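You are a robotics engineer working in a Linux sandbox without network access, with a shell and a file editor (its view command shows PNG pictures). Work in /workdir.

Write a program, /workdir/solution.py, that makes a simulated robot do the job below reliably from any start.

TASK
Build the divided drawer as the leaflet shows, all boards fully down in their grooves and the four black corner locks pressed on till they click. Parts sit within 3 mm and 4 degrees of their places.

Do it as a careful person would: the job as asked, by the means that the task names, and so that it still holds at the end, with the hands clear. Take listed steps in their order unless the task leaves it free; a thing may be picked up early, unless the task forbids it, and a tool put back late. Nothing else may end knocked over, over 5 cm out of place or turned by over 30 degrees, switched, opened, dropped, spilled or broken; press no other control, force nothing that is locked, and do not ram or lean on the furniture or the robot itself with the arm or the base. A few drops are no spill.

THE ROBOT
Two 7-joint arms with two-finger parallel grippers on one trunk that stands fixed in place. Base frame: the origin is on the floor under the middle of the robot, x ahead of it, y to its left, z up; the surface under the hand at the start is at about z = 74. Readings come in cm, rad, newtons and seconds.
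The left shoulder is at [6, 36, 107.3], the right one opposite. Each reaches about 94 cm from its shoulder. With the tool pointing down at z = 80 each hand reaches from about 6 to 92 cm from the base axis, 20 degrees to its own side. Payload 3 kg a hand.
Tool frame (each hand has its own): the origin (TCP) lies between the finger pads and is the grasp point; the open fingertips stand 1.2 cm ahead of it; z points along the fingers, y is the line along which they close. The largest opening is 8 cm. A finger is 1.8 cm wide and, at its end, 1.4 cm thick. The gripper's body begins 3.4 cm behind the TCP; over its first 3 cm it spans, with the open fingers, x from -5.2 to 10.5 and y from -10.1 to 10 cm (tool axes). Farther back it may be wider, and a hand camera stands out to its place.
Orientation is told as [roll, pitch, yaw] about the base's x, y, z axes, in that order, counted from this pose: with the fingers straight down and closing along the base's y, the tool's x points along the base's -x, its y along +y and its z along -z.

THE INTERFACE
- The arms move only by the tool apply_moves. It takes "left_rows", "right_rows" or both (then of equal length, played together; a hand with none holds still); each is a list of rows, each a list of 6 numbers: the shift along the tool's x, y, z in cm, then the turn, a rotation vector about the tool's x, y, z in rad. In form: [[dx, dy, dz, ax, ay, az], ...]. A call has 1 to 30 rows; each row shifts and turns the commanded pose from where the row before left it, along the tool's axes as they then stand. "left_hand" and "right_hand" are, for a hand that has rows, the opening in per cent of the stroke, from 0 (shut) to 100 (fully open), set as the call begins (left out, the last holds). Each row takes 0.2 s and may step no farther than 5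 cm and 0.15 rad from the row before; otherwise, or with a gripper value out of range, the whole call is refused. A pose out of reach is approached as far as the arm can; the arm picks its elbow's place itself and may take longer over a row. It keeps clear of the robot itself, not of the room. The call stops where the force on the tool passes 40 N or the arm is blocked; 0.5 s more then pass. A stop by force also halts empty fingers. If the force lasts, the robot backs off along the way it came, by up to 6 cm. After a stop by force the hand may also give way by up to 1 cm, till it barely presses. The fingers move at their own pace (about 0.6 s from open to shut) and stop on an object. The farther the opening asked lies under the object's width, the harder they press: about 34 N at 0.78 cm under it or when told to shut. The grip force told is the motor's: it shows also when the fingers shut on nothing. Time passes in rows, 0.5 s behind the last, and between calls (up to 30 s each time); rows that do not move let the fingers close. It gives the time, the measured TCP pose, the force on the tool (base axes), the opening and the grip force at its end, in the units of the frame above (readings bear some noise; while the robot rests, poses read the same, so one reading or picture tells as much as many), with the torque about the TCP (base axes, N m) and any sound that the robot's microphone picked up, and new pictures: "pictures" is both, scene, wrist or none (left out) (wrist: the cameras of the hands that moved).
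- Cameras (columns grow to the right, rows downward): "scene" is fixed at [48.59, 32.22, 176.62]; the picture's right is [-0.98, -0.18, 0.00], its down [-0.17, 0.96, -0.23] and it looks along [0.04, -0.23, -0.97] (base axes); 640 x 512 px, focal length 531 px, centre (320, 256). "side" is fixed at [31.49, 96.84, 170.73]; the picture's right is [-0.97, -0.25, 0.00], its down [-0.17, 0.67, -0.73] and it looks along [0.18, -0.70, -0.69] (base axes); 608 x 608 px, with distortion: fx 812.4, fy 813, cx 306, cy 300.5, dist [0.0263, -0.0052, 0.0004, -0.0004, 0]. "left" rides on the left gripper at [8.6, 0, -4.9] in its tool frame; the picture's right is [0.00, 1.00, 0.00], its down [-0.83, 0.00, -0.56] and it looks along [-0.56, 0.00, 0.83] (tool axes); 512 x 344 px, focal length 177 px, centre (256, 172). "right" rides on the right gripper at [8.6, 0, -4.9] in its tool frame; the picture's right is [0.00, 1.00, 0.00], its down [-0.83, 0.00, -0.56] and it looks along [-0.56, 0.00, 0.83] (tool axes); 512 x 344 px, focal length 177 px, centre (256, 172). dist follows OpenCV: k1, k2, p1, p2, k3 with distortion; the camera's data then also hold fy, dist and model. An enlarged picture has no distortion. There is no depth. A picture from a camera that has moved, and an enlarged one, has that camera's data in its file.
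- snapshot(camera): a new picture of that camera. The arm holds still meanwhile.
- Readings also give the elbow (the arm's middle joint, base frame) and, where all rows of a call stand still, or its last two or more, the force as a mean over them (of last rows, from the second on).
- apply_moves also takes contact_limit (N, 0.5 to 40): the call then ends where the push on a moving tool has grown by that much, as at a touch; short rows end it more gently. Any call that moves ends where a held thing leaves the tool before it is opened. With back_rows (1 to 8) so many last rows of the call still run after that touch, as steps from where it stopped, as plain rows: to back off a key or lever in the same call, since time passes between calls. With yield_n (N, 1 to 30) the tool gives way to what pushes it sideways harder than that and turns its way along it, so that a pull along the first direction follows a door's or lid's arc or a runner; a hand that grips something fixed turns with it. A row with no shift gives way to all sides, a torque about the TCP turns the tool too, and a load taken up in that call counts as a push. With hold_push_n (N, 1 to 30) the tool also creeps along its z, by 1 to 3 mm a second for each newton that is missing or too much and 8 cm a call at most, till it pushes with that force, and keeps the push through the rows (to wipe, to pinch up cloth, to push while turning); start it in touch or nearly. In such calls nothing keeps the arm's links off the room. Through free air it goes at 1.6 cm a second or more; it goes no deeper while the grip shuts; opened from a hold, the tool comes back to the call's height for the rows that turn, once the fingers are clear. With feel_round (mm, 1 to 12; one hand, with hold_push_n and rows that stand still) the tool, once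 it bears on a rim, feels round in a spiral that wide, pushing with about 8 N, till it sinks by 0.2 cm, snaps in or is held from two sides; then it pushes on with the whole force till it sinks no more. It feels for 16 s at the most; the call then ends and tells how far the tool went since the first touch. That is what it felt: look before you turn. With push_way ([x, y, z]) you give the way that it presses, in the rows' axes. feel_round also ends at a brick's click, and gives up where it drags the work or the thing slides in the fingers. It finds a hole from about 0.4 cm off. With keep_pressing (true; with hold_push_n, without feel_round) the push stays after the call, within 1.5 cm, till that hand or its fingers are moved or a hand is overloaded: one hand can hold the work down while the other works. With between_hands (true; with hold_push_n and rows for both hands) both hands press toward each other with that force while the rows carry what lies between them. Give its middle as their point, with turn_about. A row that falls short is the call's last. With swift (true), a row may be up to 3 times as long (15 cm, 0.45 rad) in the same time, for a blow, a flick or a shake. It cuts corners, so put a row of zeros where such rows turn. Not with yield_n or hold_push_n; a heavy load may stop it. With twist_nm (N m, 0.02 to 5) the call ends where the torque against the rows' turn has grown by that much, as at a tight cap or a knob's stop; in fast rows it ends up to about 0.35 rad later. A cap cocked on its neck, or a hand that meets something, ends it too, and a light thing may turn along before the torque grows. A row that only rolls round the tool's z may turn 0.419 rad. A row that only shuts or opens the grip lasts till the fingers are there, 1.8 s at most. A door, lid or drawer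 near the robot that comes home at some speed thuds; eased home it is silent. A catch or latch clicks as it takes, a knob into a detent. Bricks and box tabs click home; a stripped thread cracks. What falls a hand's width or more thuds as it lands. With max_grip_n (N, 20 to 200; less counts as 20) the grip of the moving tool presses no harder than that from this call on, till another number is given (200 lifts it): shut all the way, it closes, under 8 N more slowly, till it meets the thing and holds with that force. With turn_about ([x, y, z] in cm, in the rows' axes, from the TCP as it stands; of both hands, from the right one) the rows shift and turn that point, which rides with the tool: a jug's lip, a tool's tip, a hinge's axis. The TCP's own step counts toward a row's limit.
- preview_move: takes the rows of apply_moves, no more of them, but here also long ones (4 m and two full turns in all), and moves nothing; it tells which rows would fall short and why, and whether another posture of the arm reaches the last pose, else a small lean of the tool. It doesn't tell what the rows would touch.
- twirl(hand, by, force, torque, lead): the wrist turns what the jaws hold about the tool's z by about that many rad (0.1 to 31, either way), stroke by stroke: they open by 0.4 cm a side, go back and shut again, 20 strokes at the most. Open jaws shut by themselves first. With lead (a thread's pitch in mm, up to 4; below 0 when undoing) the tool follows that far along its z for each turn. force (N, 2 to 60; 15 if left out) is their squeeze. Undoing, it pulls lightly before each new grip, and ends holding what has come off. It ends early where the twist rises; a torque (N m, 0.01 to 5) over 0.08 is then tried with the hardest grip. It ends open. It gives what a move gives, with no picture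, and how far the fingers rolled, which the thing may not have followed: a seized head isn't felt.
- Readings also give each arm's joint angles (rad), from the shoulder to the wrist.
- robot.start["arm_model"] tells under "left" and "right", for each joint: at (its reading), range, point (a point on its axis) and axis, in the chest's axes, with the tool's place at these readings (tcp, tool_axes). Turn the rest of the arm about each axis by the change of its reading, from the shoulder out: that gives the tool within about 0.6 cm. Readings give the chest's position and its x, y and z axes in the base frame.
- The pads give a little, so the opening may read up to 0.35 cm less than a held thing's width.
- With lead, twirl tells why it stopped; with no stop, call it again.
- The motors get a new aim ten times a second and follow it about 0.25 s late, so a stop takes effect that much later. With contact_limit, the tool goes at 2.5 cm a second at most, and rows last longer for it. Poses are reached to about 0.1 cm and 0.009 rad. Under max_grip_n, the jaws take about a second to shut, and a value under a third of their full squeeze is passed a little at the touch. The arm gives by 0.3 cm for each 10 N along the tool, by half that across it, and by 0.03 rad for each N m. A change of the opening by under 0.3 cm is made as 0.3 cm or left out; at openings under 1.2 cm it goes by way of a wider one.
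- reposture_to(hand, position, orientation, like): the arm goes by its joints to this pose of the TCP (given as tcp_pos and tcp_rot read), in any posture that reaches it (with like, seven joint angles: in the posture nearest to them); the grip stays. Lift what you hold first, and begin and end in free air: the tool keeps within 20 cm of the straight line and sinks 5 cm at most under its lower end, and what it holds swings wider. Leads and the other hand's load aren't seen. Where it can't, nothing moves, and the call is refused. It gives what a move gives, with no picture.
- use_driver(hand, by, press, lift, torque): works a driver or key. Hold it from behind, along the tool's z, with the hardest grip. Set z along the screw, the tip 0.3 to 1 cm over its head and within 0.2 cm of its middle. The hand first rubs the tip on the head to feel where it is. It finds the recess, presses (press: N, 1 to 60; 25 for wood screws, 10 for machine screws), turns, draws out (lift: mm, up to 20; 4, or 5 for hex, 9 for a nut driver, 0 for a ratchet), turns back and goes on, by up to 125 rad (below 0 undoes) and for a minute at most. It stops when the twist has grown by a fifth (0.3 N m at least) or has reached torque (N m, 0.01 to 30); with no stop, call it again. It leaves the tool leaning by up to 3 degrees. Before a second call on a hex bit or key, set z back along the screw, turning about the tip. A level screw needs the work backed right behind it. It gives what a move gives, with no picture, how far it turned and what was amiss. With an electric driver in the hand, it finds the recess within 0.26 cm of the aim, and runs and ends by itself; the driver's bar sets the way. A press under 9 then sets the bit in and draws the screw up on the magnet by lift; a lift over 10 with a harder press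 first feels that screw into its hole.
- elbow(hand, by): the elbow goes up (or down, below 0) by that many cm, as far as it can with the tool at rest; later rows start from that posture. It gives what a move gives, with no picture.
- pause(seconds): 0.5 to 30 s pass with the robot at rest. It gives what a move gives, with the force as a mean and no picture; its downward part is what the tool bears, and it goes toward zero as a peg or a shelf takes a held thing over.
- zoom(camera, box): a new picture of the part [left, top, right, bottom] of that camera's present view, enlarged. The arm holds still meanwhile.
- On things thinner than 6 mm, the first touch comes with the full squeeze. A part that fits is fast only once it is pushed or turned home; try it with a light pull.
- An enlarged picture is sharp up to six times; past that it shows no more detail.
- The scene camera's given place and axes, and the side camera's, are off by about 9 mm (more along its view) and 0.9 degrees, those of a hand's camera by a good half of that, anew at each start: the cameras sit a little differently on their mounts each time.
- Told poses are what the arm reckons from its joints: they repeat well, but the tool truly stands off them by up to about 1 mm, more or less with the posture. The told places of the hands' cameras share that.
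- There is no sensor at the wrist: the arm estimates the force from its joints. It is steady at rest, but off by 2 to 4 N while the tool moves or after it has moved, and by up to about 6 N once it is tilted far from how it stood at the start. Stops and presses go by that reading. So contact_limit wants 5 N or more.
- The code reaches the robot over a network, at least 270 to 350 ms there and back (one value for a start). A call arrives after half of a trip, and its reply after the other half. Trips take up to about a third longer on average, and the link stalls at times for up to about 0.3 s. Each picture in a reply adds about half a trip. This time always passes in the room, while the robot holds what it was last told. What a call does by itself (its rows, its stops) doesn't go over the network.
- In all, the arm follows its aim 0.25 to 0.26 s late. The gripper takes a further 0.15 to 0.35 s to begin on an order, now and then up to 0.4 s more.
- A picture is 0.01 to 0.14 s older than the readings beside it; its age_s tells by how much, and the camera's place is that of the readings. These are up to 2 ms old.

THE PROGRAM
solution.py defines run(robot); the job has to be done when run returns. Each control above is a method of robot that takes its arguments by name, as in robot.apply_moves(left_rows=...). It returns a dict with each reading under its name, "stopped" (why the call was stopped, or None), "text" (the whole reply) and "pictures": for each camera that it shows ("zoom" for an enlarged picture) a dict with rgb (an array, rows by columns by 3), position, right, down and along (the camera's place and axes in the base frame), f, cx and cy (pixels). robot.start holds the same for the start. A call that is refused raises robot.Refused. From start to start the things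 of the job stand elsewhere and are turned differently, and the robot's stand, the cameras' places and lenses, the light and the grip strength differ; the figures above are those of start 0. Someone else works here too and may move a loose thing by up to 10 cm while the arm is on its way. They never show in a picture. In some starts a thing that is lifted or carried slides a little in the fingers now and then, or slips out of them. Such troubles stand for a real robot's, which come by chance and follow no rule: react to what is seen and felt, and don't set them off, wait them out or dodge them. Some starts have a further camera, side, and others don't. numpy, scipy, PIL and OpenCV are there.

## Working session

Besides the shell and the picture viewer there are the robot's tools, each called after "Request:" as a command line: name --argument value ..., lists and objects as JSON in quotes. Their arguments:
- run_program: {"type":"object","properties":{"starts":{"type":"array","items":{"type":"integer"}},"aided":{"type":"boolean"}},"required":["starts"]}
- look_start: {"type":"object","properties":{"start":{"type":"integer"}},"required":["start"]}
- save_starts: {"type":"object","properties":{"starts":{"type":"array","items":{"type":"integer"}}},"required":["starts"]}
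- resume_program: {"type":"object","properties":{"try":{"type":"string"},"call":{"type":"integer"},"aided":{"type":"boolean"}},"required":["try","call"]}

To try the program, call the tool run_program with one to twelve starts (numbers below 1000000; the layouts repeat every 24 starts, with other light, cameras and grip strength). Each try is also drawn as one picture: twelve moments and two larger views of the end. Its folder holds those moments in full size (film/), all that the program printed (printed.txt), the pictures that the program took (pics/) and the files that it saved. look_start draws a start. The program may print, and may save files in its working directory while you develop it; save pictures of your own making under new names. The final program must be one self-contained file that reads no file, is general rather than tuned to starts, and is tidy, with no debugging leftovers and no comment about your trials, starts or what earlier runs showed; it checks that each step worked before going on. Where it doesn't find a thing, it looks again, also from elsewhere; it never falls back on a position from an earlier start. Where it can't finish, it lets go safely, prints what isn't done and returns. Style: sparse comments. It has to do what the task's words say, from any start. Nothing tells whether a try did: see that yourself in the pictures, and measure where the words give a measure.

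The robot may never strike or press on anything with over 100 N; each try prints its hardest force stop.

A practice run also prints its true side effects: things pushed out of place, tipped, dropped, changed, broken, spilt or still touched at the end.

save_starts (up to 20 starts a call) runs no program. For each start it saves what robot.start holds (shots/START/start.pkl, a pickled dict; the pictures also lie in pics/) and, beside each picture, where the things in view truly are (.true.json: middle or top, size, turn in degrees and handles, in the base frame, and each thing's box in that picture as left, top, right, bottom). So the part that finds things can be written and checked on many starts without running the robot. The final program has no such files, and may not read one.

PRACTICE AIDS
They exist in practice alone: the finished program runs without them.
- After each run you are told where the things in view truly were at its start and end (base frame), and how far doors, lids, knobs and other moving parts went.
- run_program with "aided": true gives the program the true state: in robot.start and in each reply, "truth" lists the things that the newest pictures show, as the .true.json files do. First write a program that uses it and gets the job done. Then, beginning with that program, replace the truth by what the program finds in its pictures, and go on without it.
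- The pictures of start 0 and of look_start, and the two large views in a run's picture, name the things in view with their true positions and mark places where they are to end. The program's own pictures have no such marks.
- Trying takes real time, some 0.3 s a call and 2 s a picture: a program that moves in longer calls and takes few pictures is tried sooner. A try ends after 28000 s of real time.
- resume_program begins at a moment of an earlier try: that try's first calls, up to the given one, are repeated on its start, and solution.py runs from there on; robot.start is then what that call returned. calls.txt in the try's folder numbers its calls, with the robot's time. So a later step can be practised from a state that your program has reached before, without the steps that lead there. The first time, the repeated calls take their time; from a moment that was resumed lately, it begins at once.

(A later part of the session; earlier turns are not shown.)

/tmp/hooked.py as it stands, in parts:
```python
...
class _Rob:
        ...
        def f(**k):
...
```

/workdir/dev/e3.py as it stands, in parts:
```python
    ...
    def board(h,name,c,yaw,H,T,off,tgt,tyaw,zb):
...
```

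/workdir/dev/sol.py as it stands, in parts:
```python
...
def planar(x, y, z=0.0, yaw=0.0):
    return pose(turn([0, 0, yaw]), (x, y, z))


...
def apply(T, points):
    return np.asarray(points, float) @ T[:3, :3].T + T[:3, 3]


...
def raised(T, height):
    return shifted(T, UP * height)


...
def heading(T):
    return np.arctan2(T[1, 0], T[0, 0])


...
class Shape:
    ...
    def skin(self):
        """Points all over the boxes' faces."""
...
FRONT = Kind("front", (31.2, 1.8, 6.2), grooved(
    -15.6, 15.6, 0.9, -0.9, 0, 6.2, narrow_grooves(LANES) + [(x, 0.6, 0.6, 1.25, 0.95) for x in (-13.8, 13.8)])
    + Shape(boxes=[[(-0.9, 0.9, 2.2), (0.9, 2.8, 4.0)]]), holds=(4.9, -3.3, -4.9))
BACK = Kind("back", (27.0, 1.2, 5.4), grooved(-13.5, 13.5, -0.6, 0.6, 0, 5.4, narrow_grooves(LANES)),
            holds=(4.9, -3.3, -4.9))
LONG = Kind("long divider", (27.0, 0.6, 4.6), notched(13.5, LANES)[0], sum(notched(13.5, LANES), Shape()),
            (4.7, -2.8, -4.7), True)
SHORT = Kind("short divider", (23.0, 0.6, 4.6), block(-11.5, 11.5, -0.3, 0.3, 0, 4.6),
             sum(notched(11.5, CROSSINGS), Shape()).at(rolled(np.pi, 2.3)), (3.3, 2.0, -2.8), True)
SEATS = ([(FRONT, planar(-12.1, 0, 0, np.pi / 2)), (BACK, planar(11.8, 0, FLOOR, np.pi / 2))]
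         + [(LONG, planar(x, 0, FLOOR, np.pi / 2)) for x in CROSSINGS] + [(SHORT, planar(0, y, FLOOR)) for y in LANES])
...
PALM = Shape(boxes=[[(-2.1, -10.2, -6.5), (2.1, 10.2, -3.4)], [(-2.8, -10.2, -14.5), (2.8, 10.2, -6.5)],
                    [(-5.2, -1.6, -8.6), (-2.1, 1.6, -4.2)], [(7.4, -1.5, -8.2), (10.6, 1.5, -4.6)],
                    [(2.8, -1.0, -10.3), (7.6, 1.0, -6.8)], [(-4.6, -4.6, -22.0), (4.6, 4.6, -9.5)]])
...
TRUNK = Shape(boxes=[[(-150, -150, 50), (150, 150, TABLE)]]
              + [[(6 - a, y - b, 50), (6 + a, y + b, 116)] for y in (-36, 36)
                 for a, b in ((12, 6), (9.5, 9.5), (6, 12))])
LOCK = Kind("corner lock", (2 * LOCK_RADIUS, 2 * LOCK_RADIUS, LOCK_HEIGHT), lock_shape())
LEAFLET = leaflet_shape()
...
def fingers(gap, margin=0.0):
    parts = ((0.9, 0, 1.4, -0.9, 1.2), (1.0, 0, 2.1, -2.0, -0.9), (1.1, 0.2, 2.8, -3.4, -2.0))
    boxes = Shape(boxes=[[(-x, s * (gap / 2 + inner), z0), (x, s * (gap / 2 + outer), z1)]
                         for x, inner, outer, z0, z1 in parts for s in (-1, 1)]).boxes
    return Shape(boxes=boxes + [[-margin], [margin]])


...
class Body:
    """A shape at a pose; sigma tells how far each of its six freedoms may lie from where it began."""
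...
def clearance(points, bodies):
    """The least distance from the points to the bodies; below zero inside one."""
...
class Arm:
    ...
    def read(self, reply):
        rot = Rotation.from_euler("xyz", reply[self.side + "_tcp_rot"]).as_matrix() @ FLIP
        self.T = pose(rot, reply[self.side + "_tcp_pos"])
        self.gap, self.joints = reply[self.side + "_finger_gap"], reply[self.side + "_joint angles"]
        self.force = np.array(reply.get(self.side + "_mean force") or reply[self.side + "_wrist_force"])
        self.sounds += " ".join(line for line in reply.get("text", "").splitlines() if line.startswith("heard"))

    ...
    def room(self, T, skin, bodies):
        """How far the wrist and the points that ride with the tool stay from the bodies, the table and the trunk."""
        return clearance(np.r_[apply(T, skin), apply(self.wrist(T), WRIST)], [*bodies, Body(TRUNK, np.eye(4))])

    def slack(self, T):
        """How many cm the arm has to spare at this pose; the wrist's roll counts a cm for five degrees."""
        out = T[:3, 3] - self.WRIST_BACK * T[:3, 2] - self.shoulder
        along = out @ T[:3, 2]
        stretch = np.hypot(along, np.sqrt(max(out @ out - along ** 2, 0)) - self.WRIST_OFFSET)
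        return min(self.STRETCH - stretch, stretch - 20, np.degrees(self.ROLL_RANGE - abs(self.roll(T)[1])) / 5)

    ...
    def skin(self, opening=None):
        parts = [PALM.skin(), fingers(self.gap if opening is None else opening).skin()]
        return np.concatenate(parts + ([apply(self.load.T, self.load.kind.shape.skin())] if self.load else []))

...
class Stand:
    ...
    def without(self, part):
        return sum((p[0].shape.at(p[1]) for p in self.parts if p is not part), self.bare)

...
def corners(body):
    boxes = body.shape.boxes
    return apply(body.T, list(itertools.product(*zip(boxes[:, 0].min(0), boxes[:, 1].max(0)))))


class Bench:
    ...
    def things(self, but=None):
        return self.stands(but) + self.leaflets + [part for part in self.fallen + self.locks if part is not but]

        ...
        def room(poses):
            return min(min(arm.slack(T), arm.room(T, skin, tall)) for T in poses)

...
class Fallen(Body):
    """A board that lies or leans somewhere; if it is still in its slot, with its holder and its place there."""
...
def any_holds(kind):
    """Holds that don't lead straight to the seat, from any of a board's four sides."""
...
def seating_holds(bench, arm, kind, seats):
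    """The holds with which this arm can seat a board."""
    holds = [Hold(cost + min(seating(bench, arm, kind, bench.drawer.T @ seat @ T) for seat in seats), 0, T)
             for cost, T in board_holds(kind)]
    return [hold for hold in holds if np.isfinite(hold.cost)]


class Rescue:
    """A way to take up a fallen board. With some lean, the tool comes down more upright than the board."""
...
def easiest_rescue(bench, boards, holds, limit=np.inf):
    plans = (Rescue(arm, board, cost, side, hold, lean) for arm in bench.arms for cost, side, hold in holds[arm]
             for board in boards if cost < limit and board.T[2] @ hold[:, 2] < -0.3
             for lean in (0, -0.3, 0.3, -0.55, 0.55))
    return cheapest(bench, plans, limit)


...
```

View /workdir/runs/046_start300/film.png

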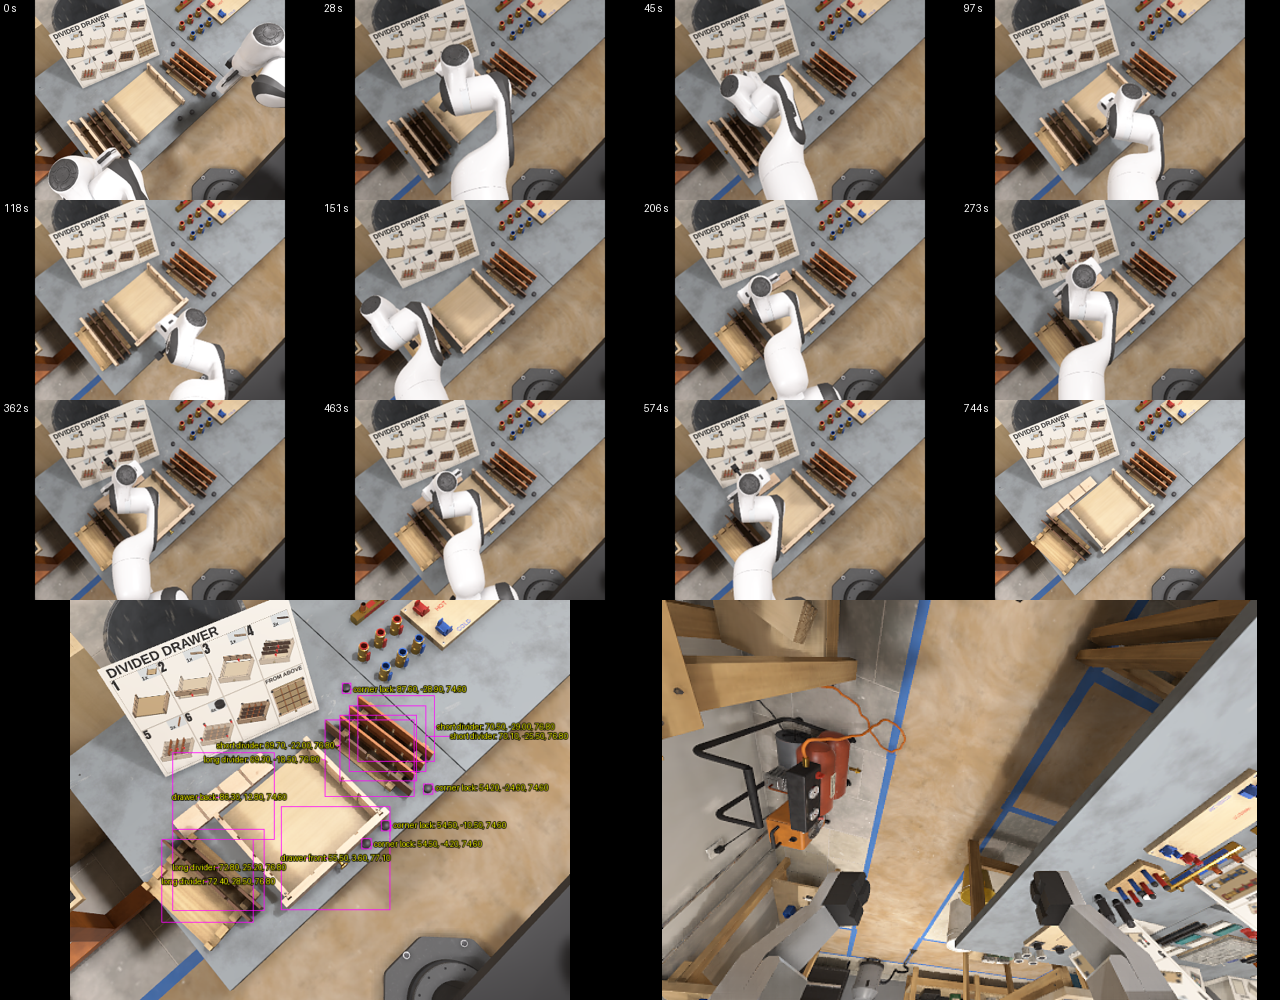

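```bash
cd /workdir && cat src/g_fallen.py | head -330
```

```text
# ---------------------------------------------------------------- finding a board that fell

class Fallen(Body):
    """A board that lies or leans somewhere; if it is still in its slot, with its holder and its place there."""

    def __init__(self, kind, T, holder=None, slot=None):
        super().__init__(kind.whole, T)
        self.kind, self.holder, self.slot = kind, holder, slot


class Clue:
    """A view, set against the known bodies: which of their edges it shows, and which straight edges besides."""

    ANGLES, REACH = 360, 700

    def __init__(self, view, known, screens, centre, radius):
        self.view, self.eye = view, view.T[:3, 3]
        marks = [m for m in (Marks(view, b, [o for o in known if o is not b], 2.5) for b in known) if len(m)]
        uv, self.normals = (np.concatenate([np.full((1, 2), -9.0)] + [m.place()[k] for m in marks]) for k in (0, 1))
        self.tree = cKDTree(uv)
        self.points = np.concatenate([np.zeros((0, 3))] + [apply(m.body.T, m.points) for m in marks])
        self.support = np.concatenate([np.zeros(0)] + [m.support() for m in marks])

        pixels, (slant, weight) = view.ridges()[:, :2], view.ridges()[:, 2:].T
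        spots = view.onto(pixels, centre[2])
        keep = ((np.linalg.norm(spots - centre, axis=1) < radius) & view.bare(spots, screens)
                & ~self.explains(pixels, np.c_[np.cos(slant), np.sin(slant)]))
        self.rest = view.only(keep)

        bins = (np.rint(slant[keep] * self.ANGLES / np.pi).astype(int)[:, None] + np.arange(-14, 15)) % self.ANGLES
        u, v = (pixels[keep] - (view.cx, view.cy)).T[..., None]
        offsets = np.rint(u * np.cos(bins * np.pi / self.ANGLES) + v * np.sin(bins * np.pi / self.ANGLES)).astype(int)
        length = weight[keep] * view.project(spots[keep])[1][:, 2] / view.f
        length /= np.maximum(abs(np.cos(slant)), abs(np.sin(slant)))[keep]
        self.lines = np.zeros((self.ANGLES, 2 * self.REACH), np.float32)
        np.add.at(self.lines, (bins, offsets + self.REACH), length[:, None])
        self.lines = ndimage.correlate1d(self.lines, [0.7, 1, 0.7])
        self.blurred = ndimage.maximum_filter(self.lines, 3)

    def explains(self, uv, normals):
        distance, nearest = self.tree.query(uv)
        return (distance < 2.2) & (abs((normals * self.normals[nearest]).sum(1)) > 0.96)

    def planes(self, count):
        """The normals of the planes through the eye and the longest straight edges."""
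        peaks = np.argwhere((self.lines >= ndimage.maximum_filter(self.lines, (9, 5))) & (self.lines > 3))
        angle, offset = peaks[np.argsort(-self.lines[tuple(peaks.T)])[:count]].T
        angle = angle * np.pi / self.ANGLES
        return unit(np.c_[np.cos(angle), np.sin(angle), (self.REACH - offset) / self.view.f]) @ self.view.T[:3, :3].T

    def length_on(self, points, directions):
        """How many cm of unexplained edge lie on each line."""
        n = np.cross(points - self.eye, directions) @ self.view.T[:3, :3]
        bins = np.rint(np.arctan2(n[..., 1], n[..., 0]) * self.ANGLES / np.pi).astype(int)
        offset = -self.view.f * n[..., 2] / np.hypot(n[..., 0], n[..., 1]) * (1 - 2 * (bins // self.ANGLES % 2))
        return self.blurred[bins % self.ANGLES,
                            np.clip(np.rint(offset).astype(int) + self.REACH, 0, 2 * self.REACH - 1)]

    def evidence(self, body, known):
        """How much better the picture is explained with the body than without it."""
        m, gain = Marks(self.view, body, known), 0.0
        if len(m):
            gain = ((m.support() - 0.35) * ~self.explains(*m.place()[:2])).sum()
        return gain - (self.support - 0.35)[hidden(self.points, self.eye, [body])].sum() / 2


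def distinct(scores, places, gap, count):
    """The indices of the best scores whose places (sets of points) lie apart."""
    chosen, scores = [], np.array(scores, float)
    while len(chosen) < count and len(scores) and scores.max() > 0:
        chosen.append(scores.argmax())
        scores[np.linalg.norm(places - places[chosen[-1]], axis=-1).max(-1) < gap] = 0
    return chosen


def long_edges(clues, kind, centre, along, radius):
    """Lines in space on which several views show an edge, as points near the centre and directions."""
    points, directions = [], []
    for a, b in itertools.combinations(clues, 2):
        first, second = (n.reshape(-1, 3) for n in np.broadcast_arrays(a.planes(30)[:, None], b.planes(30)[None]))
        d = np.cross(first, second)
        first, second, d = (x[np.linalg.norm(d, axis=1) > 0.17] for x in (first, second, d))
        p = np.linalg.solve(np.stack([first, second, d], 1),
                            np.c_[first @ a.eye, second @ b.eye, d @ centre][..., None])[..., 0]
        points.append(p)
        directions.append(unit(d) * np.where(d @ along < 0, -1, 1)[:, None])
    p, d = np.concatenate(points), np.concatenate(directions)
    near = (np.linalg.norm(p - centre, axis=1) < radius) & (abs(p[:, 2] - TABLE - 6) < 6.5) & (abs(d[:, 2]) < 0.7)
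    scores = near * sum(np.minimum(clue.length_on(p, d), kind.length) for clue in clues)
    best = distinct(scores, np.stack([p - 10 * d, p + 10 * d], 1), 0.3, 60)
    return p[best], d[best]


def sections(clues, kind, points, directions):
    """Poses of a board that has one of the lines for an edge and further edges where the views show some."""
    angles = np.arange(120) * np.pi / 60
    line, angle, side = (x.ravel() for x in np.meshgrid(np.arange(len(points)), angles, (-1, 1)))
    x = directions[line]
    level = unit(np.cross(UP, x))
    y = level * np.cos(angle)[:, None] + np.cross(x, level) * np.sin(angle)[:, None]
    z = np.cross(x, y)
    middle = points[line] + y * side[:, None] * kind.thickness / 2 + z * kind.height / 2
    scores = np.zeros(len(x))
    for clue, j, k in itertools.product(clues, (-1, 1), (-1, 1)):
        edge = middle + y * j * kind.thickness / 2 + z * k * kind.height / 2
        sight = unit(clue.eye - edge)
        faces = np.c_[j * (sight * y).sum(1) * kind.height, k * (sight * z).sum(1) * kind.thickness]
        clear = np.where(faces.min(1) < 0, faces.max(1) > 0, np.minimum(1, faces.min(1) / 0.4))
        scores += clear * (edge[:, 2] > TABLE - 0.4) * (np.minimum(clue.length_on(edge, x), kind.length) - 4)
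    scores *= middle[:, 2] - (abs(y[:, 2]) * kind.thickness + abs(z[:, 2]) * kind.height) / 2 > TABLE - 0.6
    upper = z * np.where(z @ (0.3, 0.2, 1) < 0, -1, 1)[:, None] * kind.height / 2
    best = distinct(scores, np.stack([middle + s * 10 * x + t * upper for s in (-1, 1) for t in (-1, 1)], 1), 0.7, 24)
    return [pose(np.c_[x[i], y[i], z[i]], middle[i] - z[i] * kind.height / 2) for i in best]


def fallen_pose(views, kind, known, screens, last, guesses, radius):
    """The likeliest pose of a board near where it was last, and the evidence for it in each view."""
    centre = last[:3, 3] * (1, 1, 0) + UP * (TABLE + 3)
    clues = [Clue(view, known, screens, centre, radius + kind.length / 2) for view in views]
    flat = pose(turn([np.pi / 2, 0, 0]))
    lying, rests = kind.whole.at(flat), [clue.rest for clue in clues]
    for T in sections(clues, kind, *long_edges(clues, kind, centre, last[:3, 0], radius)):
        for frame in (T, T @ rolled(np.pi, kind.height / 2)):
            found = search(rests, lying, [frame @ inv(flat)], (span(radius, 0.25), [0], [0]), 0.25)
            guesses = guesses + [found[0] @ flat]
    best = (-np.inf, last)
    for guess in guesses:
        if clearance(apply(guess, kind.whole.skin()), known) > -0.7:
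            body = Body(kind.whole, guess, [0.5, 0.3, 0.3, 0.1, 0.03, 0.03])
            fit(views, [body], known)
            room = clearance(apply(body.T, kind.whole.skin()), known + [Body(TRUNK, np.eye(4))])
            score = np.mean([clue.evidence(body, known) for clue in clues])
            score -= 40 * max(0, abs(room) - 0.2) + 2 * np.linalg.norm(untwist(inv(last) @ body.T)[3:])
            best = max(best, (score, body.T), key=lambda b: b[0])
    return best


def knocked(views, holder, part, others):
    """The pose of a board that leans in its slot, or None if it stands upright."""
    kind, slot = part
    found = []
    for lean in span(0.3, 0.1):
        body = Body(kind.shape, holder.T @ slot @ rolled(lean, 0.7), [0.3, 0.05, 0.03, 0.03, 0.003, 0.01])
        score = fit(views, [body], others + [Body(holder.without(part), holder.T)])
        leans = abs(body.T[2, 1]) > 0.06
        found.append((score - 0.12 * leans, body.T if leans else None))
    score, T = max(found, key=lambda f: f[0])
    return T if score > 0.3 else None


def views_about(bench, arm, T):
    """Pictures of the place under a board's pose, from both of its sides and from above."""
    place = levelled(T, TABLE + 3)
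    area = apply(place, list(itertools.product((-17, 0, 17), (-8, 0, 8), [0])))
    bench.ready(arm)
    for eye in apply(place, [(4, -17, 20), (-4, -6, 25), (4, 6, 25), (-4, 17, 20)]):
        goal = bench.viewpoint(arm, eye, area)
        if goal is not None:
            bench.travel(arm, goal)
            yield arm.look()


def review(bench, views, centre):
    """Sees where the stands near a place are now, and which of their boards were knocked."""
    for board in list(bench.fallen):
        if board.holder and np.linalg.norm((board.T[:3, 3] - centre)[:2]) < 22:
            bench.fallen.remove(board)
            board.holder.add(board.kind, board.slot)
    for stand in bench.stands():
        if np.linalg.norm((stand.T[:3, 3] - centre)[:2]) < 30:
            score, T = home_in(views, stand.shape, stand.T, bench.stands(stand) + bench.fallen, within=0.6)
            if score < 0.55:
                found = locate(views[1:3], stand.shape, stand.T, (11, 11), 0.5, bench.stands(stand), count=2)
                score, T = max([(score + 0.05, T), *found], key=lambda f: f[0])
            if score > 0.3:
                stand.T = T
    for holder in bench.holders:
        for part in holder.parts:
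            if np.linalg.norm(((holder.T @ part[1])[:3, 3] - centre)[:2]) < 24:
                T = knocked(views, holder, part, bench.stands(holder) + bench.fallen)
                if T is not None:
                    holder.remove(part)
                    bench.fallen.append(Fallen(part[0], T, holder, part[1]))


def seek_board(bench, kind, last, seats):
    """Finds a board that got lost. Returns its pose."""
    for arm in bench.arms:
        if not arm.parked:
            arm.lower(-5, 2.0)
    views, score, T = [], -np.inf, last
    for radius, arm in zip((12, 16, 24), sorted(bench.arms, key=lambda a: a.parked) + [None]):
        if arm is None:
            area = last[:3, 3] + list(itertools.product((-30, 30), (-30, 30), [0]))
            views.append(zoom(bench.robot, bench.clear_scene(), area, 3))
        else:
            views += views_about(bench, arm, last)
        if len(views) < 3:
            continue
        review(bench, views, last[:3, 3])
        slots = [h.T @ planar(0, y, SHELF, end) for h, (row, _, _) in zip(bench.holders, HOLDERS)
                 for k, y in row if k is kind for end in (0, np.pi)]
        guesses = [G for G in slots + [bench.drawer.T @ seat for seat in seats]
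                   if apart(raised(G, 4), last, board_ends(kind)) < 12]
        score, T = fallen_pose(views, kind, bench.stands() + bench.fallen, bench.leaflets, last, guesses, radius)
        if score > 22:
            break
    if score < 5:
        raise Trouble(f"the {kind.name} isn't to be seen")
    return T


# ---------------------------------------------------------------- taking up a board that fell

Hold = namedtuple("Hold", "cost side T")


def any_holds(kind):
    """Holds that don't lead straight to the seat, from any of a board's four sides."""
    offsets = np.arange(0, kind.length / 2 - 0.8, 1.5)
    for side, end, offset, tilt in itertools.product(range(4), (0, np.pi), offsets, (0, -0.25, 0.25, 0.5)):
        surface = (kind.height + (kind.thickness if side % 2 else kind.height)) / 2
        for rank, reach in enumerate((1.6, 1.0, 0.48) if side % 2 else (2.7, 1.8, 1.1)):
            cost = (9 + 6 * (side == 2) + 0.25 * abs(offset - 6) + 0.4 * kind.thickness * max(0, offset - 6)
                    + 2 * abs(tilt) + rank * (0.3 + kind.thickness))
            hold = board_hold(end, offset, surface + 1.2 - reach, tilt)
            yield Hold(cost, side, rolled(side * np.pi / 2, kind.height / 2) @ hold)


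def seating_holds(bench, arm, kind, seats):
    """The holds with which this arm can seat a board."""
    holds = [Hold(cost + min(seating(bench, arm, kind, bench.drawer.T @ seat @ T) for seat in seats), 0, T)
             for cost, T in board_holds(kind)]
    return [hold for hold in holds if np.isfinite(hold.cost)]


class Rescue:
    """A way to take up a fallen board. With some lean, the tool comes down more upright than the board."""

    def __init__(self, arm, board, cost, side, hold, lean):
        kind = board.kind
        self.arm, self.board, self.opening = arm, board, None
        self.width = kind.height if side % 2 else kind.thickness
        deeper = side % 2 * abs(np.sin(lean)) * kind.height / 2
        self.enter = pose(turn([lean, 0, 0]) @ hold[:3, :3], hold[:3, 3]) @ planar(0, 0, deeper)
        self.leave = self.enter if side % 2 else rolled(lean, kind.height * side / 2) @ hold
        self.hold = self.enter if side % 2 else hold
        self.way_out = UP if side % 2 else (board.T @ self.leave @ inv(hold))[:3, 2] * (1 - side)
        T = board.T @ self.enter
        self.cost = np.inf
        if T[2, 2] < -0.6:
            self.cost = (cost + (3 + 5 * (side % 2)) * abs(lean) + 5 * (1 + T[2, 2]) + 0.5 * arm.parked
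                         + 3 * bool(board.holder) + arm.strain(T, T @ planar(0, 0, -6), raised(T, 8)))

    def weigh_room(self, bench):
        rest, T = bench.things(self.board), self.board.T @ self.enter
        near = rest + [self.board, Body(TRUNK, np.eye(4))]
        beside, self.opening = max((round(min(0.3, clearance(apply(T, fingers(opening).skin()), near)), 2), opening)
                                   for opening in (self.width + 0.8, self.width + 1.3, self.width + 1.8))
        if beside > 0.03:
            beside = min(beside, clearance(apply(T @ planar(0, 0, -1.5), fingers(self.opening).skin()), near))
        above = 0 if beside <= 0.03 else min(self.arm.room(P, PALM.skin(), rest)
                                             for P in (T, self.board.T @ self.leave))
        self.cost += 10 * max(0, 0.3 - beside) + 8 * max(0, 0.6 - above) if above > 0.15 else np.inf


def easiest_rescue(bench, boards, holds, limit=np.inf):
    plans = (Rescue(arm, board, cost, side, hold, lean) for arm in bench.arms for cost, side, hold in holds[arm]
             for board in boards if cost < limit and board.T[2] @ hold[:, 2] < -0.3
             for lean in (0, -0.3, 0.3, -0.55, 0.55))
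    return cheapest(bench, plans, limit)


class Drag:
    """A way to shift a board with the shut fingertips, which press on its face or push at its end."""

    def __init__(self, cost, arm, board, spots, yaw, tilt, presses):
        self.arm, self.board, self.presses = arm, board, presses
        self.way = [tool_pose(spot, yaw, tilt) @ planar(0.9 * np.sign(tilt), 0, -1.2) for spot in spots]
        self.cost = cost + 2 * abs(tilt) + 0.5 * arm.parked + arm.strain(*self.way, raised(self.way[0], 8))

    def weigh_room(self, bench):
        rest, way = bench.things(self.board), self.arm.steps(self.way, 2.0)
        beside = clearance(np.concatenate([apply(T, fingers(0).skin()) for T in way]), rest)
        above = 0 if beside < 0.1 else min(self.arm.room(T, PALM.skin(), rest) for T in way[::2] + way[-1:])
        self.cost += 2 * max(0, 0.6 - beside) + 4 * max(0, 0.6 - above) if above > 0.1 else np.inf


def drags(bench, board):
    """Poses to which a board can be shifted, each with the ways to do it."""
    kind, (along, normal, upward) = board.kind, board.T[:3, :3].T
    across, flat = unit(np.cross(UP, along)), abs(normal[2]) > 0.94
    middle, skin = apply(board.T, (0, 0, kind.height / 2)), apply(raised(board.T, 0.15), kind.whole.skin())
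    hands = list(itertools.product(bench.arms, heading(board.T) + np.arange(4) * np.pi / 2, (0, 0.2, -0.2, 0.4, -0.4)))
    shifts = [(0, by) for by in (-3.5, 3.5, -6, 6, -9, 9)]
    if flat:
        shifts += [(by, 0) for by in (-1.5, 1.5, -3, 3)] + list(itertools.product((-1.5, 1.5), (-6, 6, -9, 9)))
    for aside, ahead in shifts:
        way = np.array([0 * along, across * aside, across * aside + along * ahead])
        passed = np.concatenate([skin + way[1] + along * ahead * share for share in (0.3, 0.6, 1)])
        if clearance(passed, [t for t in bench.things(board) if t not in bench.holders]) < -0.2:
            continue
        cost = 0.15 * (abs(aside) + abs(ahead)) + 3 * (clearance(passed, bench.holders) < -0.2)
        top = middle + UP * kind.thickness / 2
        spots = [(cost + 1 + 0.1 * abs(x) + abs(y), top + along * x + across * y + way, True)
                 for x in ((-1, 0, 1) if aside else span(9, 3)) for y in (0, -0.8, 0.8) if flat]
        for y, sunk in itertools.product(span(kind.height / 2 - 0.4, 0.9), (0.8, 0)) if not aside else ():
            end = middle + upward * y - np.sign(ahead) * along * (kind.length / 2 + 1.9)
            end[2] = max(TABLE + 0.15, end[2] - kind.thickness / 2 - sunk)
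            push = [end, end + along * (ahead + 0.5 * np.sign(ahead))]
            spots.append((cost + 0.4 * abs(y) + 0.5 * (not sunk), push, False))
        yield shifted(board.T, way[2]), [Drag(extra, arm, board, path, yaw, tilt, presses)
                                         for extra, path, presses in spots for arm, yaw, tilt in hands]


def easiest_drag(bench, boards, holds, limit):
    """The drag, within a limit of cost, after which a board is easiest to take up or else has an end freest."""
    best = None
    for board in boards:
        here = board.T
        for goal, ways in list(drags(bench, board)):
            drag = cheapest(bench, ways, min(limit, 12))
            if drag is None:
                continue
            board.T = goal
            rescue = easiest_rescue(bench, [board], holds, limit - drag.cost)
            board.T = here
            ends = apply(levelled(goal, TABLE + 5), board_ends(board.kind))
            free = max(clearance([end], bench.things(board)) for end in ends)
            cost = drag.cost + (rescue.cost if rescue else 50 - 2 * free)
```

```bash
cd /workdir && sed -n 330,540p src/g_fallen.py; ls runs/046_start300/*.pkl | tr '\n' ' '; ls dev/h*.py dev/g*.py | tr '\n' ' '; grep -l "state" dev/*.py | tr '\n' ' '
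```

```text
            cost = drag.cost + (rescue.cost if rescue else 50 - 2 * free)
            if cost < limit:
                best, limit = drag, cost
    return best


def drag_board(bench, drag):
    arm, board, start = drag.arm, drag.board, drag.way[0]
    bench.ready(arm)
    bench.travel(arm, raised(start, 3), 0)
    arm.align(raised(start, 3), np.eye(4), 0, (0.15, 0.15))
    touches = arm.lower(arm.T[2, 3] - start[2, 3] + 0.5 * drag.presses, 0.4, guard=6)
    if arm.T[2, 3] < start[2, 3] + 0.4:
        if touches:
            arm.lower(0.12 if drag.presses else -0.25, 0.25)
        arm.move(*(shifted(arm.T, (T - start)[:3, 3]) for T in drag.way[1:]), step=0.4, guard=16)
    arm.shunned.append(start)
    bench.fallen.remove(board)
    raise Lost(board.kind, shifted(board.T, (arm.T - start)[:3, 3] * (1, 1, 0)))


def take_fallen(bench, rescue):
    arm, board, kind = rescue.arm, rescue.board, rescue.board.kind
    for hand in sorted(bench.arms, key=lambda a: a is arm):
        if not hand.lens.quality:
            bench.ready(hand)
    bench.travel(arm, board.T @ rescue.enter @ planar(0, 0, -6), rescue.opening)
    bench.fallen.remove(board)
    seen = Body(kind.whole, board.T, [0.2, 0.1, 0.1, 0.02, 0.005, 0.005])
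    if fit([arm.look()], [seen], bench.things()) < 0.35 * arm.lens.quality:
        raise Lost(kind, board.T)
    grasp = seen.T @ rescue.enter
    arm.move(grasp @ planar(0, 0, -2.5), step=1.5)
    arm.align(grasp @ planar(0, 0, -2.5), np.eye(4), 8, (0.15, 0.15))
    if arm.move(grasp @ planar(0, 0, 0.2), step=0.4, guard=7):
        arm.move(arm.T @ planar(0, 0, -0.08))
    if apart(arm.T, grasp, (0, 0, 0)) < 0.6:
        hold = inv(seen.T) @ arm.T
        if rescue.leave is not rescue.enter:
            arm.move(arm.T @ inv(rescue.enter) @ rescue.leave, step=0.5, guard=12)
        arm.move(opening=0)
        if -0.45 < arm.gap - rescue.width < 0.6:
            arm.load = Load(kind, inv(pose(rescue.hold[:3, :3], hold[:3, 3])), arm.T)
            arm.move(shifted(arm.T, 3 * rescue.way_out), step=0.6, guard=25)
            return
        arm.release(rescue.opening)
    arm.shunned.append(grasp)
    arm.move(arm.T @ planar(0, 0, -4), step=1.5)
    raise Lost(kind, board.T)


class Handover:
    """A board's pose in the air, and the hold by which the other hand takes it there."""

    def __init__(self, cost, giver, taker, T, side, hold):
        self.giver, self.taker, self.T, self.hold = giver, taker, T, hold
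        self.give, self.take = T @ inv(giver.load.T), T @ hold
        self.width = giver.load.kind.height if side % 2 else giver.load.kind.thickness
        self.opening, self.cost = min(self.width + 3, Arm.STROKE), np.inf
        spread = giver.sign * (self.give - self.take)[1] @ (0, 0, -Arm.WRIST_BACK, 1)
        if self.take[2, 2] < -0.6 and spread > 8:
            self.cost = cost + taker.strain(self.take, self.take @ planar(0, 0, -8)) + 0.1 * max(0, 30 - spread)

    def weigh_room(self, bench):
        tall = self.giver.bodies(self.give) + bench.leaflets
        room = self.taker.room(self.take, self.taker.skin(self.opening), tall)
        room = min(room, self.giver.room(self.give, self.giver.skin(), bench.leaflets))
        self.cost += 2 * max(0, 3.5 - room) if room > 1.5 else np.inf


def beside_hand(giver, holds):
    """Those of the holds that the giver's hand leaves free."""
    kind, given = giver.load.kind, inv(giver.load.T)
    skin = np.r_[PALM.skin(), fingers(kind.thickness + 3).skin()]
    return (hold for hold in holds if hold.side != 2 and abs(hold.T[0, 3] - given[0, 3]) > 7
            and clearance(apply(hold.T, skin), [Body(PALM, given)]) > 1.5)


def handover_places(bench, giver):
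    """Poses in the air at which the giver can offer its board, as (cost, pose)."""
    kind, given, places = giver.load.kind, inv(giver.load.T), []
    for x, y, yaw, roll in itertools.product((0, -9), span(42, 14), np.arange(12) * np.pi / 6,
                                             np.arange(8) * np.pi / 4):
        middle = apply(bench.drawer.level(), (x, y, bench.cruise() - TABLE + 6.5 - kind.height / 2))
        T = planar(*middle, yaw) @ rolled(roll, kind.height / 2)
        if (T @ given)[2, 2] < -0.6:
            places.append((giver.strain(T @ given, T @ given @ planar(0, 0, -8)) + 0.05 * abs(y) + 0.15 * abs(x), T))
    return [place for place in places if np.isfinite(place[0])]


def easiest_handover(bench, giver, taker, holds, places=None):
    holds = list(itertools.islice(beside_hand(giver, sorted(holds, key=lambda h: h.cost)), 40))
    if holds and places is None:
        places = handover_places(bench, giver)
    return cheapest(bench, (Handover(first + second, giver, taker, T, side, hold)
                            for second, side, hold in holds for first, T in places))


def next_handover(bench, giver, taker, seats):
    """A handover to a hold for seating, or to one from which there is such a handover, or else to one far out."""
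    kind, places, spare = giver.load.kind, handover_places(bench, giver), None
    plan = easiest_handover(bench, giver, taker, seating_holds(bench, taker, kind, seats), places)
    if plan is not None:
        return plan
    back = seating_holds(bench, giver, kind, seats)
    holds = sorted(any_holds(kind),
                   key=lambda h: h.cost + 3 * (h.side % 2) - 0.7 * abs(apply(h.T, (0, 0, -Arm.WRIST_BACK))[0]))
    for hold in itertools.islice(beside_hand(giver, holds), 150):
        plan = easiest_handover(bench, giver, taker, [hold], places)
        if plan is not None:
            later = copy.copy(taker)
            later.load, later.gap = Load(kind, inv(plan.hold), None), plan.width
            if not back or easiest_handover(bench, later, giver, back):
                return plan
            spare = spare or plan
    return spare


def hand_over(bench, plan):
    """Passes the board to the other hand, if it sits in the fingers as known."""
    giver, taker, load = plan.giver, plan.taker, plan.giver.load
    bench.travel(giver, plan.give)
    bench.wake(taker)
    ready = plan.take @ planar(0, 0, -6)
    way = bench.route(taker, taker.T, ready @ planar(0, 0, -4), taker.skin(plan.opening))[1]
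    if not taker.reaches(*way, plan.take) or taker.move(*way, ready, opening=plan.opening):
        taker.shunned.append(plan.take)
        return
    views, found = [taker.look()], []
    frames = [giver.T @ twist([0, 0, 0, 0, angle, 0]) @ load.T for angle in span(0.6, 0.02)]
    for guess in [giver.T @ load.T] + search(views, load.kind.whole, frames, ([0], [0], [0]), 0.3, 2):
        body = Body(load.kind.whole, guess, [0.3, 0.2, 0.2, 0.06, 0.03, 0.03])
        score = fit(views, [body], giver.bodies(giver.T))
        found.append((score - 0.02 * apart(guess, plan.T, board_ends(load.kind)), body.T))
    score, T = max(found, key=lambda f: f[0])
    if score > 0.4 * taker.lens.quality:
        load.T = inv(giver.T) @ T
    take = giver.T @ load.T @ plan.hold
    if apart(take, plan.take, (0, 0, 0)) > 2:
        return
    stopped = taker.move(take @ planar(0, 0, -3), take, step=0.6, guard=8)
    if not stopped:
        taker.move(opening=0)
    giver.move()
    if stopped or not -0.45 < taker.gap - plan.width < 0.6:
        taker.release(plan.opening)
        taker.move(ready, step=1.5)
        taker.shunned.append(plan.take)
        return
    taker.load = Load(load.kind, inv(plan.hold), taker.T)
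    giver.release(min(giver.gap + 2.5, Arm.STROKE))
    giver.move(giver.T @ planar(0, 0, -10), step=2.0)


def fetch_fallen(bench, kind, seats):
    """Takes up a fallen board and passes it on till a hand can seat it. Returns that hand."""
    with_room(bench, lambda: min((hold for arm in bench.arms for hold in seating_holds(bench, arm, kind, seats)),
                                 key=lambda hold: hold.cost, default=None), 5)
    boards = [board for board in bench.fallen if board.kind is kind]
    holds = {arm: [*seating_holds(bench, arm, kind, seats), *any_holds(kind)] for arm in bench.arms}
    rescue = easiest_rescue(bench, boards, holds)
    if rescue is None or rescue.cost > 16:
        drag = easiest_drag(bench, boards, holds, rescue.cost - 2 if rescue else np.inf)
        if drag is not None:
            drag_board(bench, drag)
    if rescue is None:
        raise Trouble(f"no hand can take up the fallen {kind.name}")
    take_fallen(bench, rescue)
    for _ in range(6):
        giver, taker = sorted(bench.arms, key=lambda arm: arm.load is None)
        hold = inv(giver.load.T)
        if (any(apart(hold, usual, np.eye(3) * 3) < 0.75 for _, usual in board_holds(kind))
                and any(np.isfinite(seating(bench, giver, kind, bench.drawer.T @ seat @ hold)) for seat in seats)):
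            return giver
        plan = next_handover(bench, giver, taker, seats)
        if plan is None:
            break
        hand_over(bench, plan)
    raise Trouble(f"the fallen {kind.name} can't be turned upright")


def build(bench, kind, seat, fetch=fetch_board):
    """Seats a board, and sees to it wherever it may fall."""
    drawer, seats = bench.drawer, [seat, seat @ planar(0, 0, 0, np.pi)][:1 + kind.reversible]
    lost = None
    for _ in range(12):
        try:
            if lost is not None:
                T, lost = seek_board(bench, kind, lost, seats), None
                if any(is_down(kind, inv(drawer.T @ place) @ T) for place in seats):
                    return drawer.add(kind, seat)
                bench.fallen.append(Fallen(kind, T))
            fallen = any(board.kind is kind for board in bench.fallen)
            arm = (fetch_fallen if fallen else fetch)(bench, kind, seats)
            if arm is not None:
                slid = lift_board(bench, arm)
                place = min(seats, key=lambda T: seating(bench, arm, kind, drawer.T @ T @ inv(arm.load.T)))
                insert_board(bench, arm, place, fallen or slid)
                inspect_board(bench, arm, kind, place)
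                return drawer.add(kind, seat)
        except Lost as loss:
            lost = loss.T
        except Stuck:
            for arm in bench.arms:
                if arm.load:
                    lost = put_back(bench, arm)
    raise Trouble(f"the {kind.name} doesn't get fully down")


runs/046_start300/fallen.pkl runs/046_start300/log.pkl runs/046_start300/state107.pkl runs/046_start300/state121.pkl runs/046_start300/state135.pkl runs/046_start300/state148.pkl runs/046_start300/state162.pkl runs/046_start300/state176.pkl runs/046_start300/state190.pkl runs/046_start300/state203.pkl runs/046_start300/state67.pkl runs/046_start300/state80.pkl runs/046_start300/state93.pkl dev/g1.py dev/g2.py dev/g3.py dev/g4.py dev/g5.py dev/g6.py dev/g7.py dev/h1.py dev/h2.py dev/h3.py dev/h4.py dev/h5.py dev/h6.py dev/h7.py dev/h8.py dev/hook.py dev/hook_palm.py dev/f3.py dev/hook.py 
```

```bash
cd /workdir && cat dev/f3.py | head -30; cat > dev/r1.py <<'EOF'
import glob, sys, pickle, numpy as np, time
exec(''.join(open(f).read() for f in sorted(glob.glob('src/*.py'))))
np.set_printoptions(precision=2, suppress=True, linewidth=200)
class O: pass
KINDS = {k.name: k for k in (FRONT, BACK, LONG, SHORT, LOCK)}
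def load(f):
    s = int(f.split('start')[1].split('/')[0]); r = O(); r.start = pickle.load(open(f'shots/{s % 24}/start.pkl', 'rb')); b = Bench(r); st = pickle.load(open(f, 'rb'))
    for stand, (T, parts) in zip([b.drawer, *b.holders], st['stands']):
        stand.T = T; stand.parts = [(KINDS[k], P) for k, P in parts]; stand.shape = stand.without(None)
    b.fallen = [Fallen(KINDS[k], T) for k, T in st['fallen']]; b.leaflets = [Body(LEAFLET, T) for T in st['leaflets']]
    for a in b.arms: a.lens.quality = .7
    return b, KINDS[st['kind']]
if __name__ == '__main__':
    b, kind = load(sys.argv[1]); board = b.fallen[0]
    print('drawer', b.drawer.T[:3, 3], 'leaflets', [(l.T[:3, 3], np.degrees(heading(l.T))) for l in b.leaflets], [(h.T[:2, 3], np.degrees(heading(h.T))) for h in b.holders]); print(corners(board).min(0), corners(board).max(0))
    rows = []
    for arm in b.arms:
        for cost, side, hold in any_holds(kind):
            if board.T[2] @ hold[:, 2] > -.3: continue
            for lean in (0, -.15, .15, -.3, .3, -.55, .55):
                r = Rescue(arm, board, cost, side, hold, lean); T = board.T @ r.enter
                if T[2, 2] > -.6: continue
                sl = min(arm.slack(P) for P in (T, T @ planar(0, 0, -6), raised(T, 8)))
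                if sl < -2: continue
                rest = b.things(board); near = rest + [board, Body(TRUNK, np.eye(4))]
                beside = max(clearance(apply(T, fingers(o).skin()), near) for o in (r.width + .8, r.width + 1.3, r.width + 1.8))
                above = arm.room(T, PALM.skin(), rest)
                rows.append((min(sl, beside * 2, above), arm.side, side, T[:3, 3], T[:3, 2], lean, round(sl, 1), round(beside, 2), round(above, 2)))
    for r in sorted(rows, key=lambda r: -r[0])[:12]: print(*r[1:])
EOF
python3 dev/r1.py runs/046_start300/state135.pkl
```

```text
# replan from a saved state: f3.py RUNDIR CALL
import sys; ARGS=sys.argv[1:]; sys.argv=['x']
exec(open('/workdir/dev/plan.py').read())
KINDS={k.name:k for k in (FRONT,BACK,LONG,SHORT,LOCK)}
def hd(H): return 'hold %s z %s' % (H[:3, 3].round(1), H[:3, 2].round(2))
def load_state(run,call):
    st=pickle.load(open(f'runs/{run}/state{call}.pkl','rb')); b=world(int(run.split('start')[1])%24)
    for s,(T,parts) in zip([b.drawer,*b.holders],st['stands']): s.T=T; s.parts=[(KINDS[n],P) for n,P in parts]; s.shape=s.without(None)
    b.fallen=[Fallen(KINDS[f[0]],f[1]) for f in st['fallen']]; b.leaflets=[Body(LEAFLET,T) for T in st['leaflets']]
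    kind,seat=SEATS[len(b.drawer.parts)]; return b,st,kind,[seat,seat@planar(0,0,0,np.pi)][:1+kind.reversible]
if __name__=='__main__':
  for a in ARGS:
    run,call=a.split(':'); b,st,kind,seats=load_state(run,call); t=time.time()
    boards=[x for x in b.fallen if x.kind is kind]; holds={arm:[*seating_holds(b,arm,kind,seats),*any_holds(kind)] for arm in b.arms}
    r=easiest_rescue(b,boards,holds); print(a,'rescue',r and (r.arm.side,hd(r.hold),round(r.cost,1)),round(time.time()-t,1)); t=time.time()
    d=easiest_drag(b,boards,holds,r.cost-2 if r else np.inf); print('  drag',d and (d.arm.side,d.presses,d.way[0][:3,3],d.way[0][:3,2],(d.way[-1]-d.way[0])[:3,3],round(d.cost,1)),round(time.time()-t,1))
    if d:
        d.board.T=shifted(d.board.T,(d.way[-1]-d.way[0])[:3,3]); r=easiest_rescue(b,boards,holds); print('  then',r and (r.arm.side,hd(r.hold),round(r.cost,1)))
drawer [68.91  3.56 74.11] leaflets [(array([103.1 ,  -2.12,  74.05]), np.float64(-16.43818703671381))] [(array([73.05, 29.07]), np.float64(-1.0738243297342984)), (array([ 70.15, -23.8 ]), np.float64(6.505189190662061))]
[83.07 -8.09 74.08] [90.13 19.2  75.43]
left 3 [87.19 14.44 75.67] [ 0.14 -0.26 -0.96] -0.15 -0.7 -0.43 -0.54
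left 3 [87.29 15.94 75.66] [ 0.14 -0.26 -0.96] -0.15 -0.5 -0.44 -0.6
left 3 [87.1  12.94 75.67] [ 0.14 -0.26 -0.96] -0.15 -0.9 -0.43 -0.44
left 3 [87.38 17.43 75.66] [ 0.14 -0.26 -0.96] -0.15 -0.3 -0.48 -0.59
left 3 [87.3  16.04 75.65] [ 0.16 -0.01 -0.99] -0.15 -0.9 -0.51 -0.59
left 3 [87.39 17.53 75.64] [ 0.16 -0.01 -0.99] -0.15 -0.7 -0.52 -0.59
left 3 [87.01 11.44 75.67] [ 0.14 -0.26 -0.96] -0.15 -1.2 -0.42 -0.26
right 3 [85.91 -6.32 75.73] [ 0.17  0.23 -0.96] -0.15 -1.2 -0.36 -0.45
left 3 [87.2  14.54 75.65] [ 0.16 -0.01 -0.99] -0.15 -1.2 -0.26 -0.49
left 3 [86.92  9.95 75.68] [ 0.14 -0.26 -0.96] -0.15 -1.5 -0.42 0.62
left 3 [87.11 13.04 75.66] [ 0.16 -0.01 -0.99] -0.15 -1.5 -0.26 0.31
left 3 [87.21 14.54 75.13] [ 0.16 -0.01 -0.99] -0.15 -1.3 -0.78 -0.49
```

```bash
cd /workdir && cat > dev/r2.py <<'EOF'
import sys; A = sys.argv[1:]; __name__ = 'lib'
exec(open('dev/r1.py').read())
b, kind = load(A[0]); board = b.fallen[0]; here = board.T; c = apply(here, (0, 0, kind.height / 2))
seat = SEATS[len(b.drawer.parts)][1]; seats = [seat]
holds = {arm: [*seating_holds(b, arm, kind, seats), *any_holds(kind)] for arm in b.arms}
for rot in eval(A[1]):
  for dx in (-2, -1, 0, 1, 2, 3.5):
    row = []
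    for dy in range(-24, 25, 4):
        board.T = planar(*c) @ planar(dx, dy, 0, np.radians(rot)) @ planar(*-c) @ here
        if clearance(apply(raised(board.T, .15), kind.whole.skin()), b.things(board)) < -.1: row.append('  # '); continue
        r = easiest_rescue(b, [board], holds); row.append('  . ' if r is None else '%s%3.0f' % (r.arm.side[0], r.cost))
    print('%3d %4.1f' % (rot, dx), ' '.join(row), flush=True)
EOF
(python3 dev/r2.py runs/046_start300/state135.pkl '(0,-12)' > /tmp/a.txt 2>&1 & python3 dev/r2.py runs/046_start300/state135.pkl '(12,25,-25)' > /tmp/b.txt 2>&1; wait); cat /tmp/a.txt /tmp/b.txt; grep -h "RESCUE drag" -A5 runs/0[0-4]*/trace.txt | grep -c press; grep -l "RESCUE drag" runs/*/trace.txt | tr '\n' ' '
```

```text
  0 -2.0   #    #    #    #    #    #    #    #    #    #    #    #    # 
  0 -1.0   #    #    #    .    #    #    #    #    #    #    #    #    # 
  0  0.0   #    #    #    #    .    .    .    .    #    .    #    #    # 
  0  1.0   #    #    #    #    #    .    .    .    #    #    #    #    # 
  0  2.0   #    #    #    #    #    #    .    .    .    .    #    #    # 
  0  3.5   #    #    #    #    #    #    #    .    .    .    .    .    . 
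-12 -2.0   #    #    #    #    #    #    #    #    #    #    #    #    # 
-12 -1.0   #    #    #    #    #    #    #    #    #    #    #    #    # 
-12  0.0   #    .    #    #    #    #    #    #    #    #    #    #    # 
-12  1.0   #    #    .    #    .    #    #    #    #    #    #    #    # 
-12  2.0   #    #    #    .    .    .    #    #    #    #    #    #    # 
-12  3.5   #    #    #    #    #    .    .    .    .    .    .    .    # 
 12 -2.0   #    #    #    #    #    #    #    #    #    #    #    #    # 
 12 -1.0   #    #    #    #    #    #    #    #    #    #    #    #    # 
 12  0.0   #    #    #    #    #    #    #    #    #    #    #    #    # 
 12  1.0   #    #    #    #    #    #    #    #    #    #    #    #    # 
 12  2.0   #    #    #    #    #    #    #    #    #    #    #    #    . 
 12  3.5   #    #    #    #    #    #    #    #    #    #    .    .    . 
 25 -2.0   #    #    #    #    #    #    #    #    #    #    #    #    # 
 25 -1.0   #    #    #    #    #    #    #    #    #    #    #    #    # 
 25  0.0   #    #    #    #    #    #    #    #    #    #    #    #    # 
 25  1.0   #    #    #    #    #    #    #    #    #    #    #    #    # 
 25  2.0   #    #    #    #    #    #    #    #    #    #    #    #    # 
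 25  3.5   #    #    #    #    #    #    #    #    #    #    #    #  l 20
-25 -2.0   #    #    #    #    #    #    #    #    #    #    #    #    # 
-25 -1.0   #    #    #    #    #    #    #    #    #    #    #    #    # 
-25  0.0   #    #    #    #    #    #    #    #    #    #    #    #    # 
-25  1.0   #    #    #    #    #    #    #    #    #    #    #    #    # 
-25  2.0   #    #    #    #    #    #    #    #    #    #    #    #    # 
-25  3.5   #    #    #    #    #    #    #    #    #    #    #    #    # 
13
runs/023_start2/trace.txt runs/024_start12/trace.txt runs/024_start3/trace.txt runs/025_start12/trace.txt runs/025_start3/trace.txt runs/043_start146/trace.txt runs/043_start147/trace.txt runs/043_start148/trace.txt runs/046_start300/trace.txt 
```

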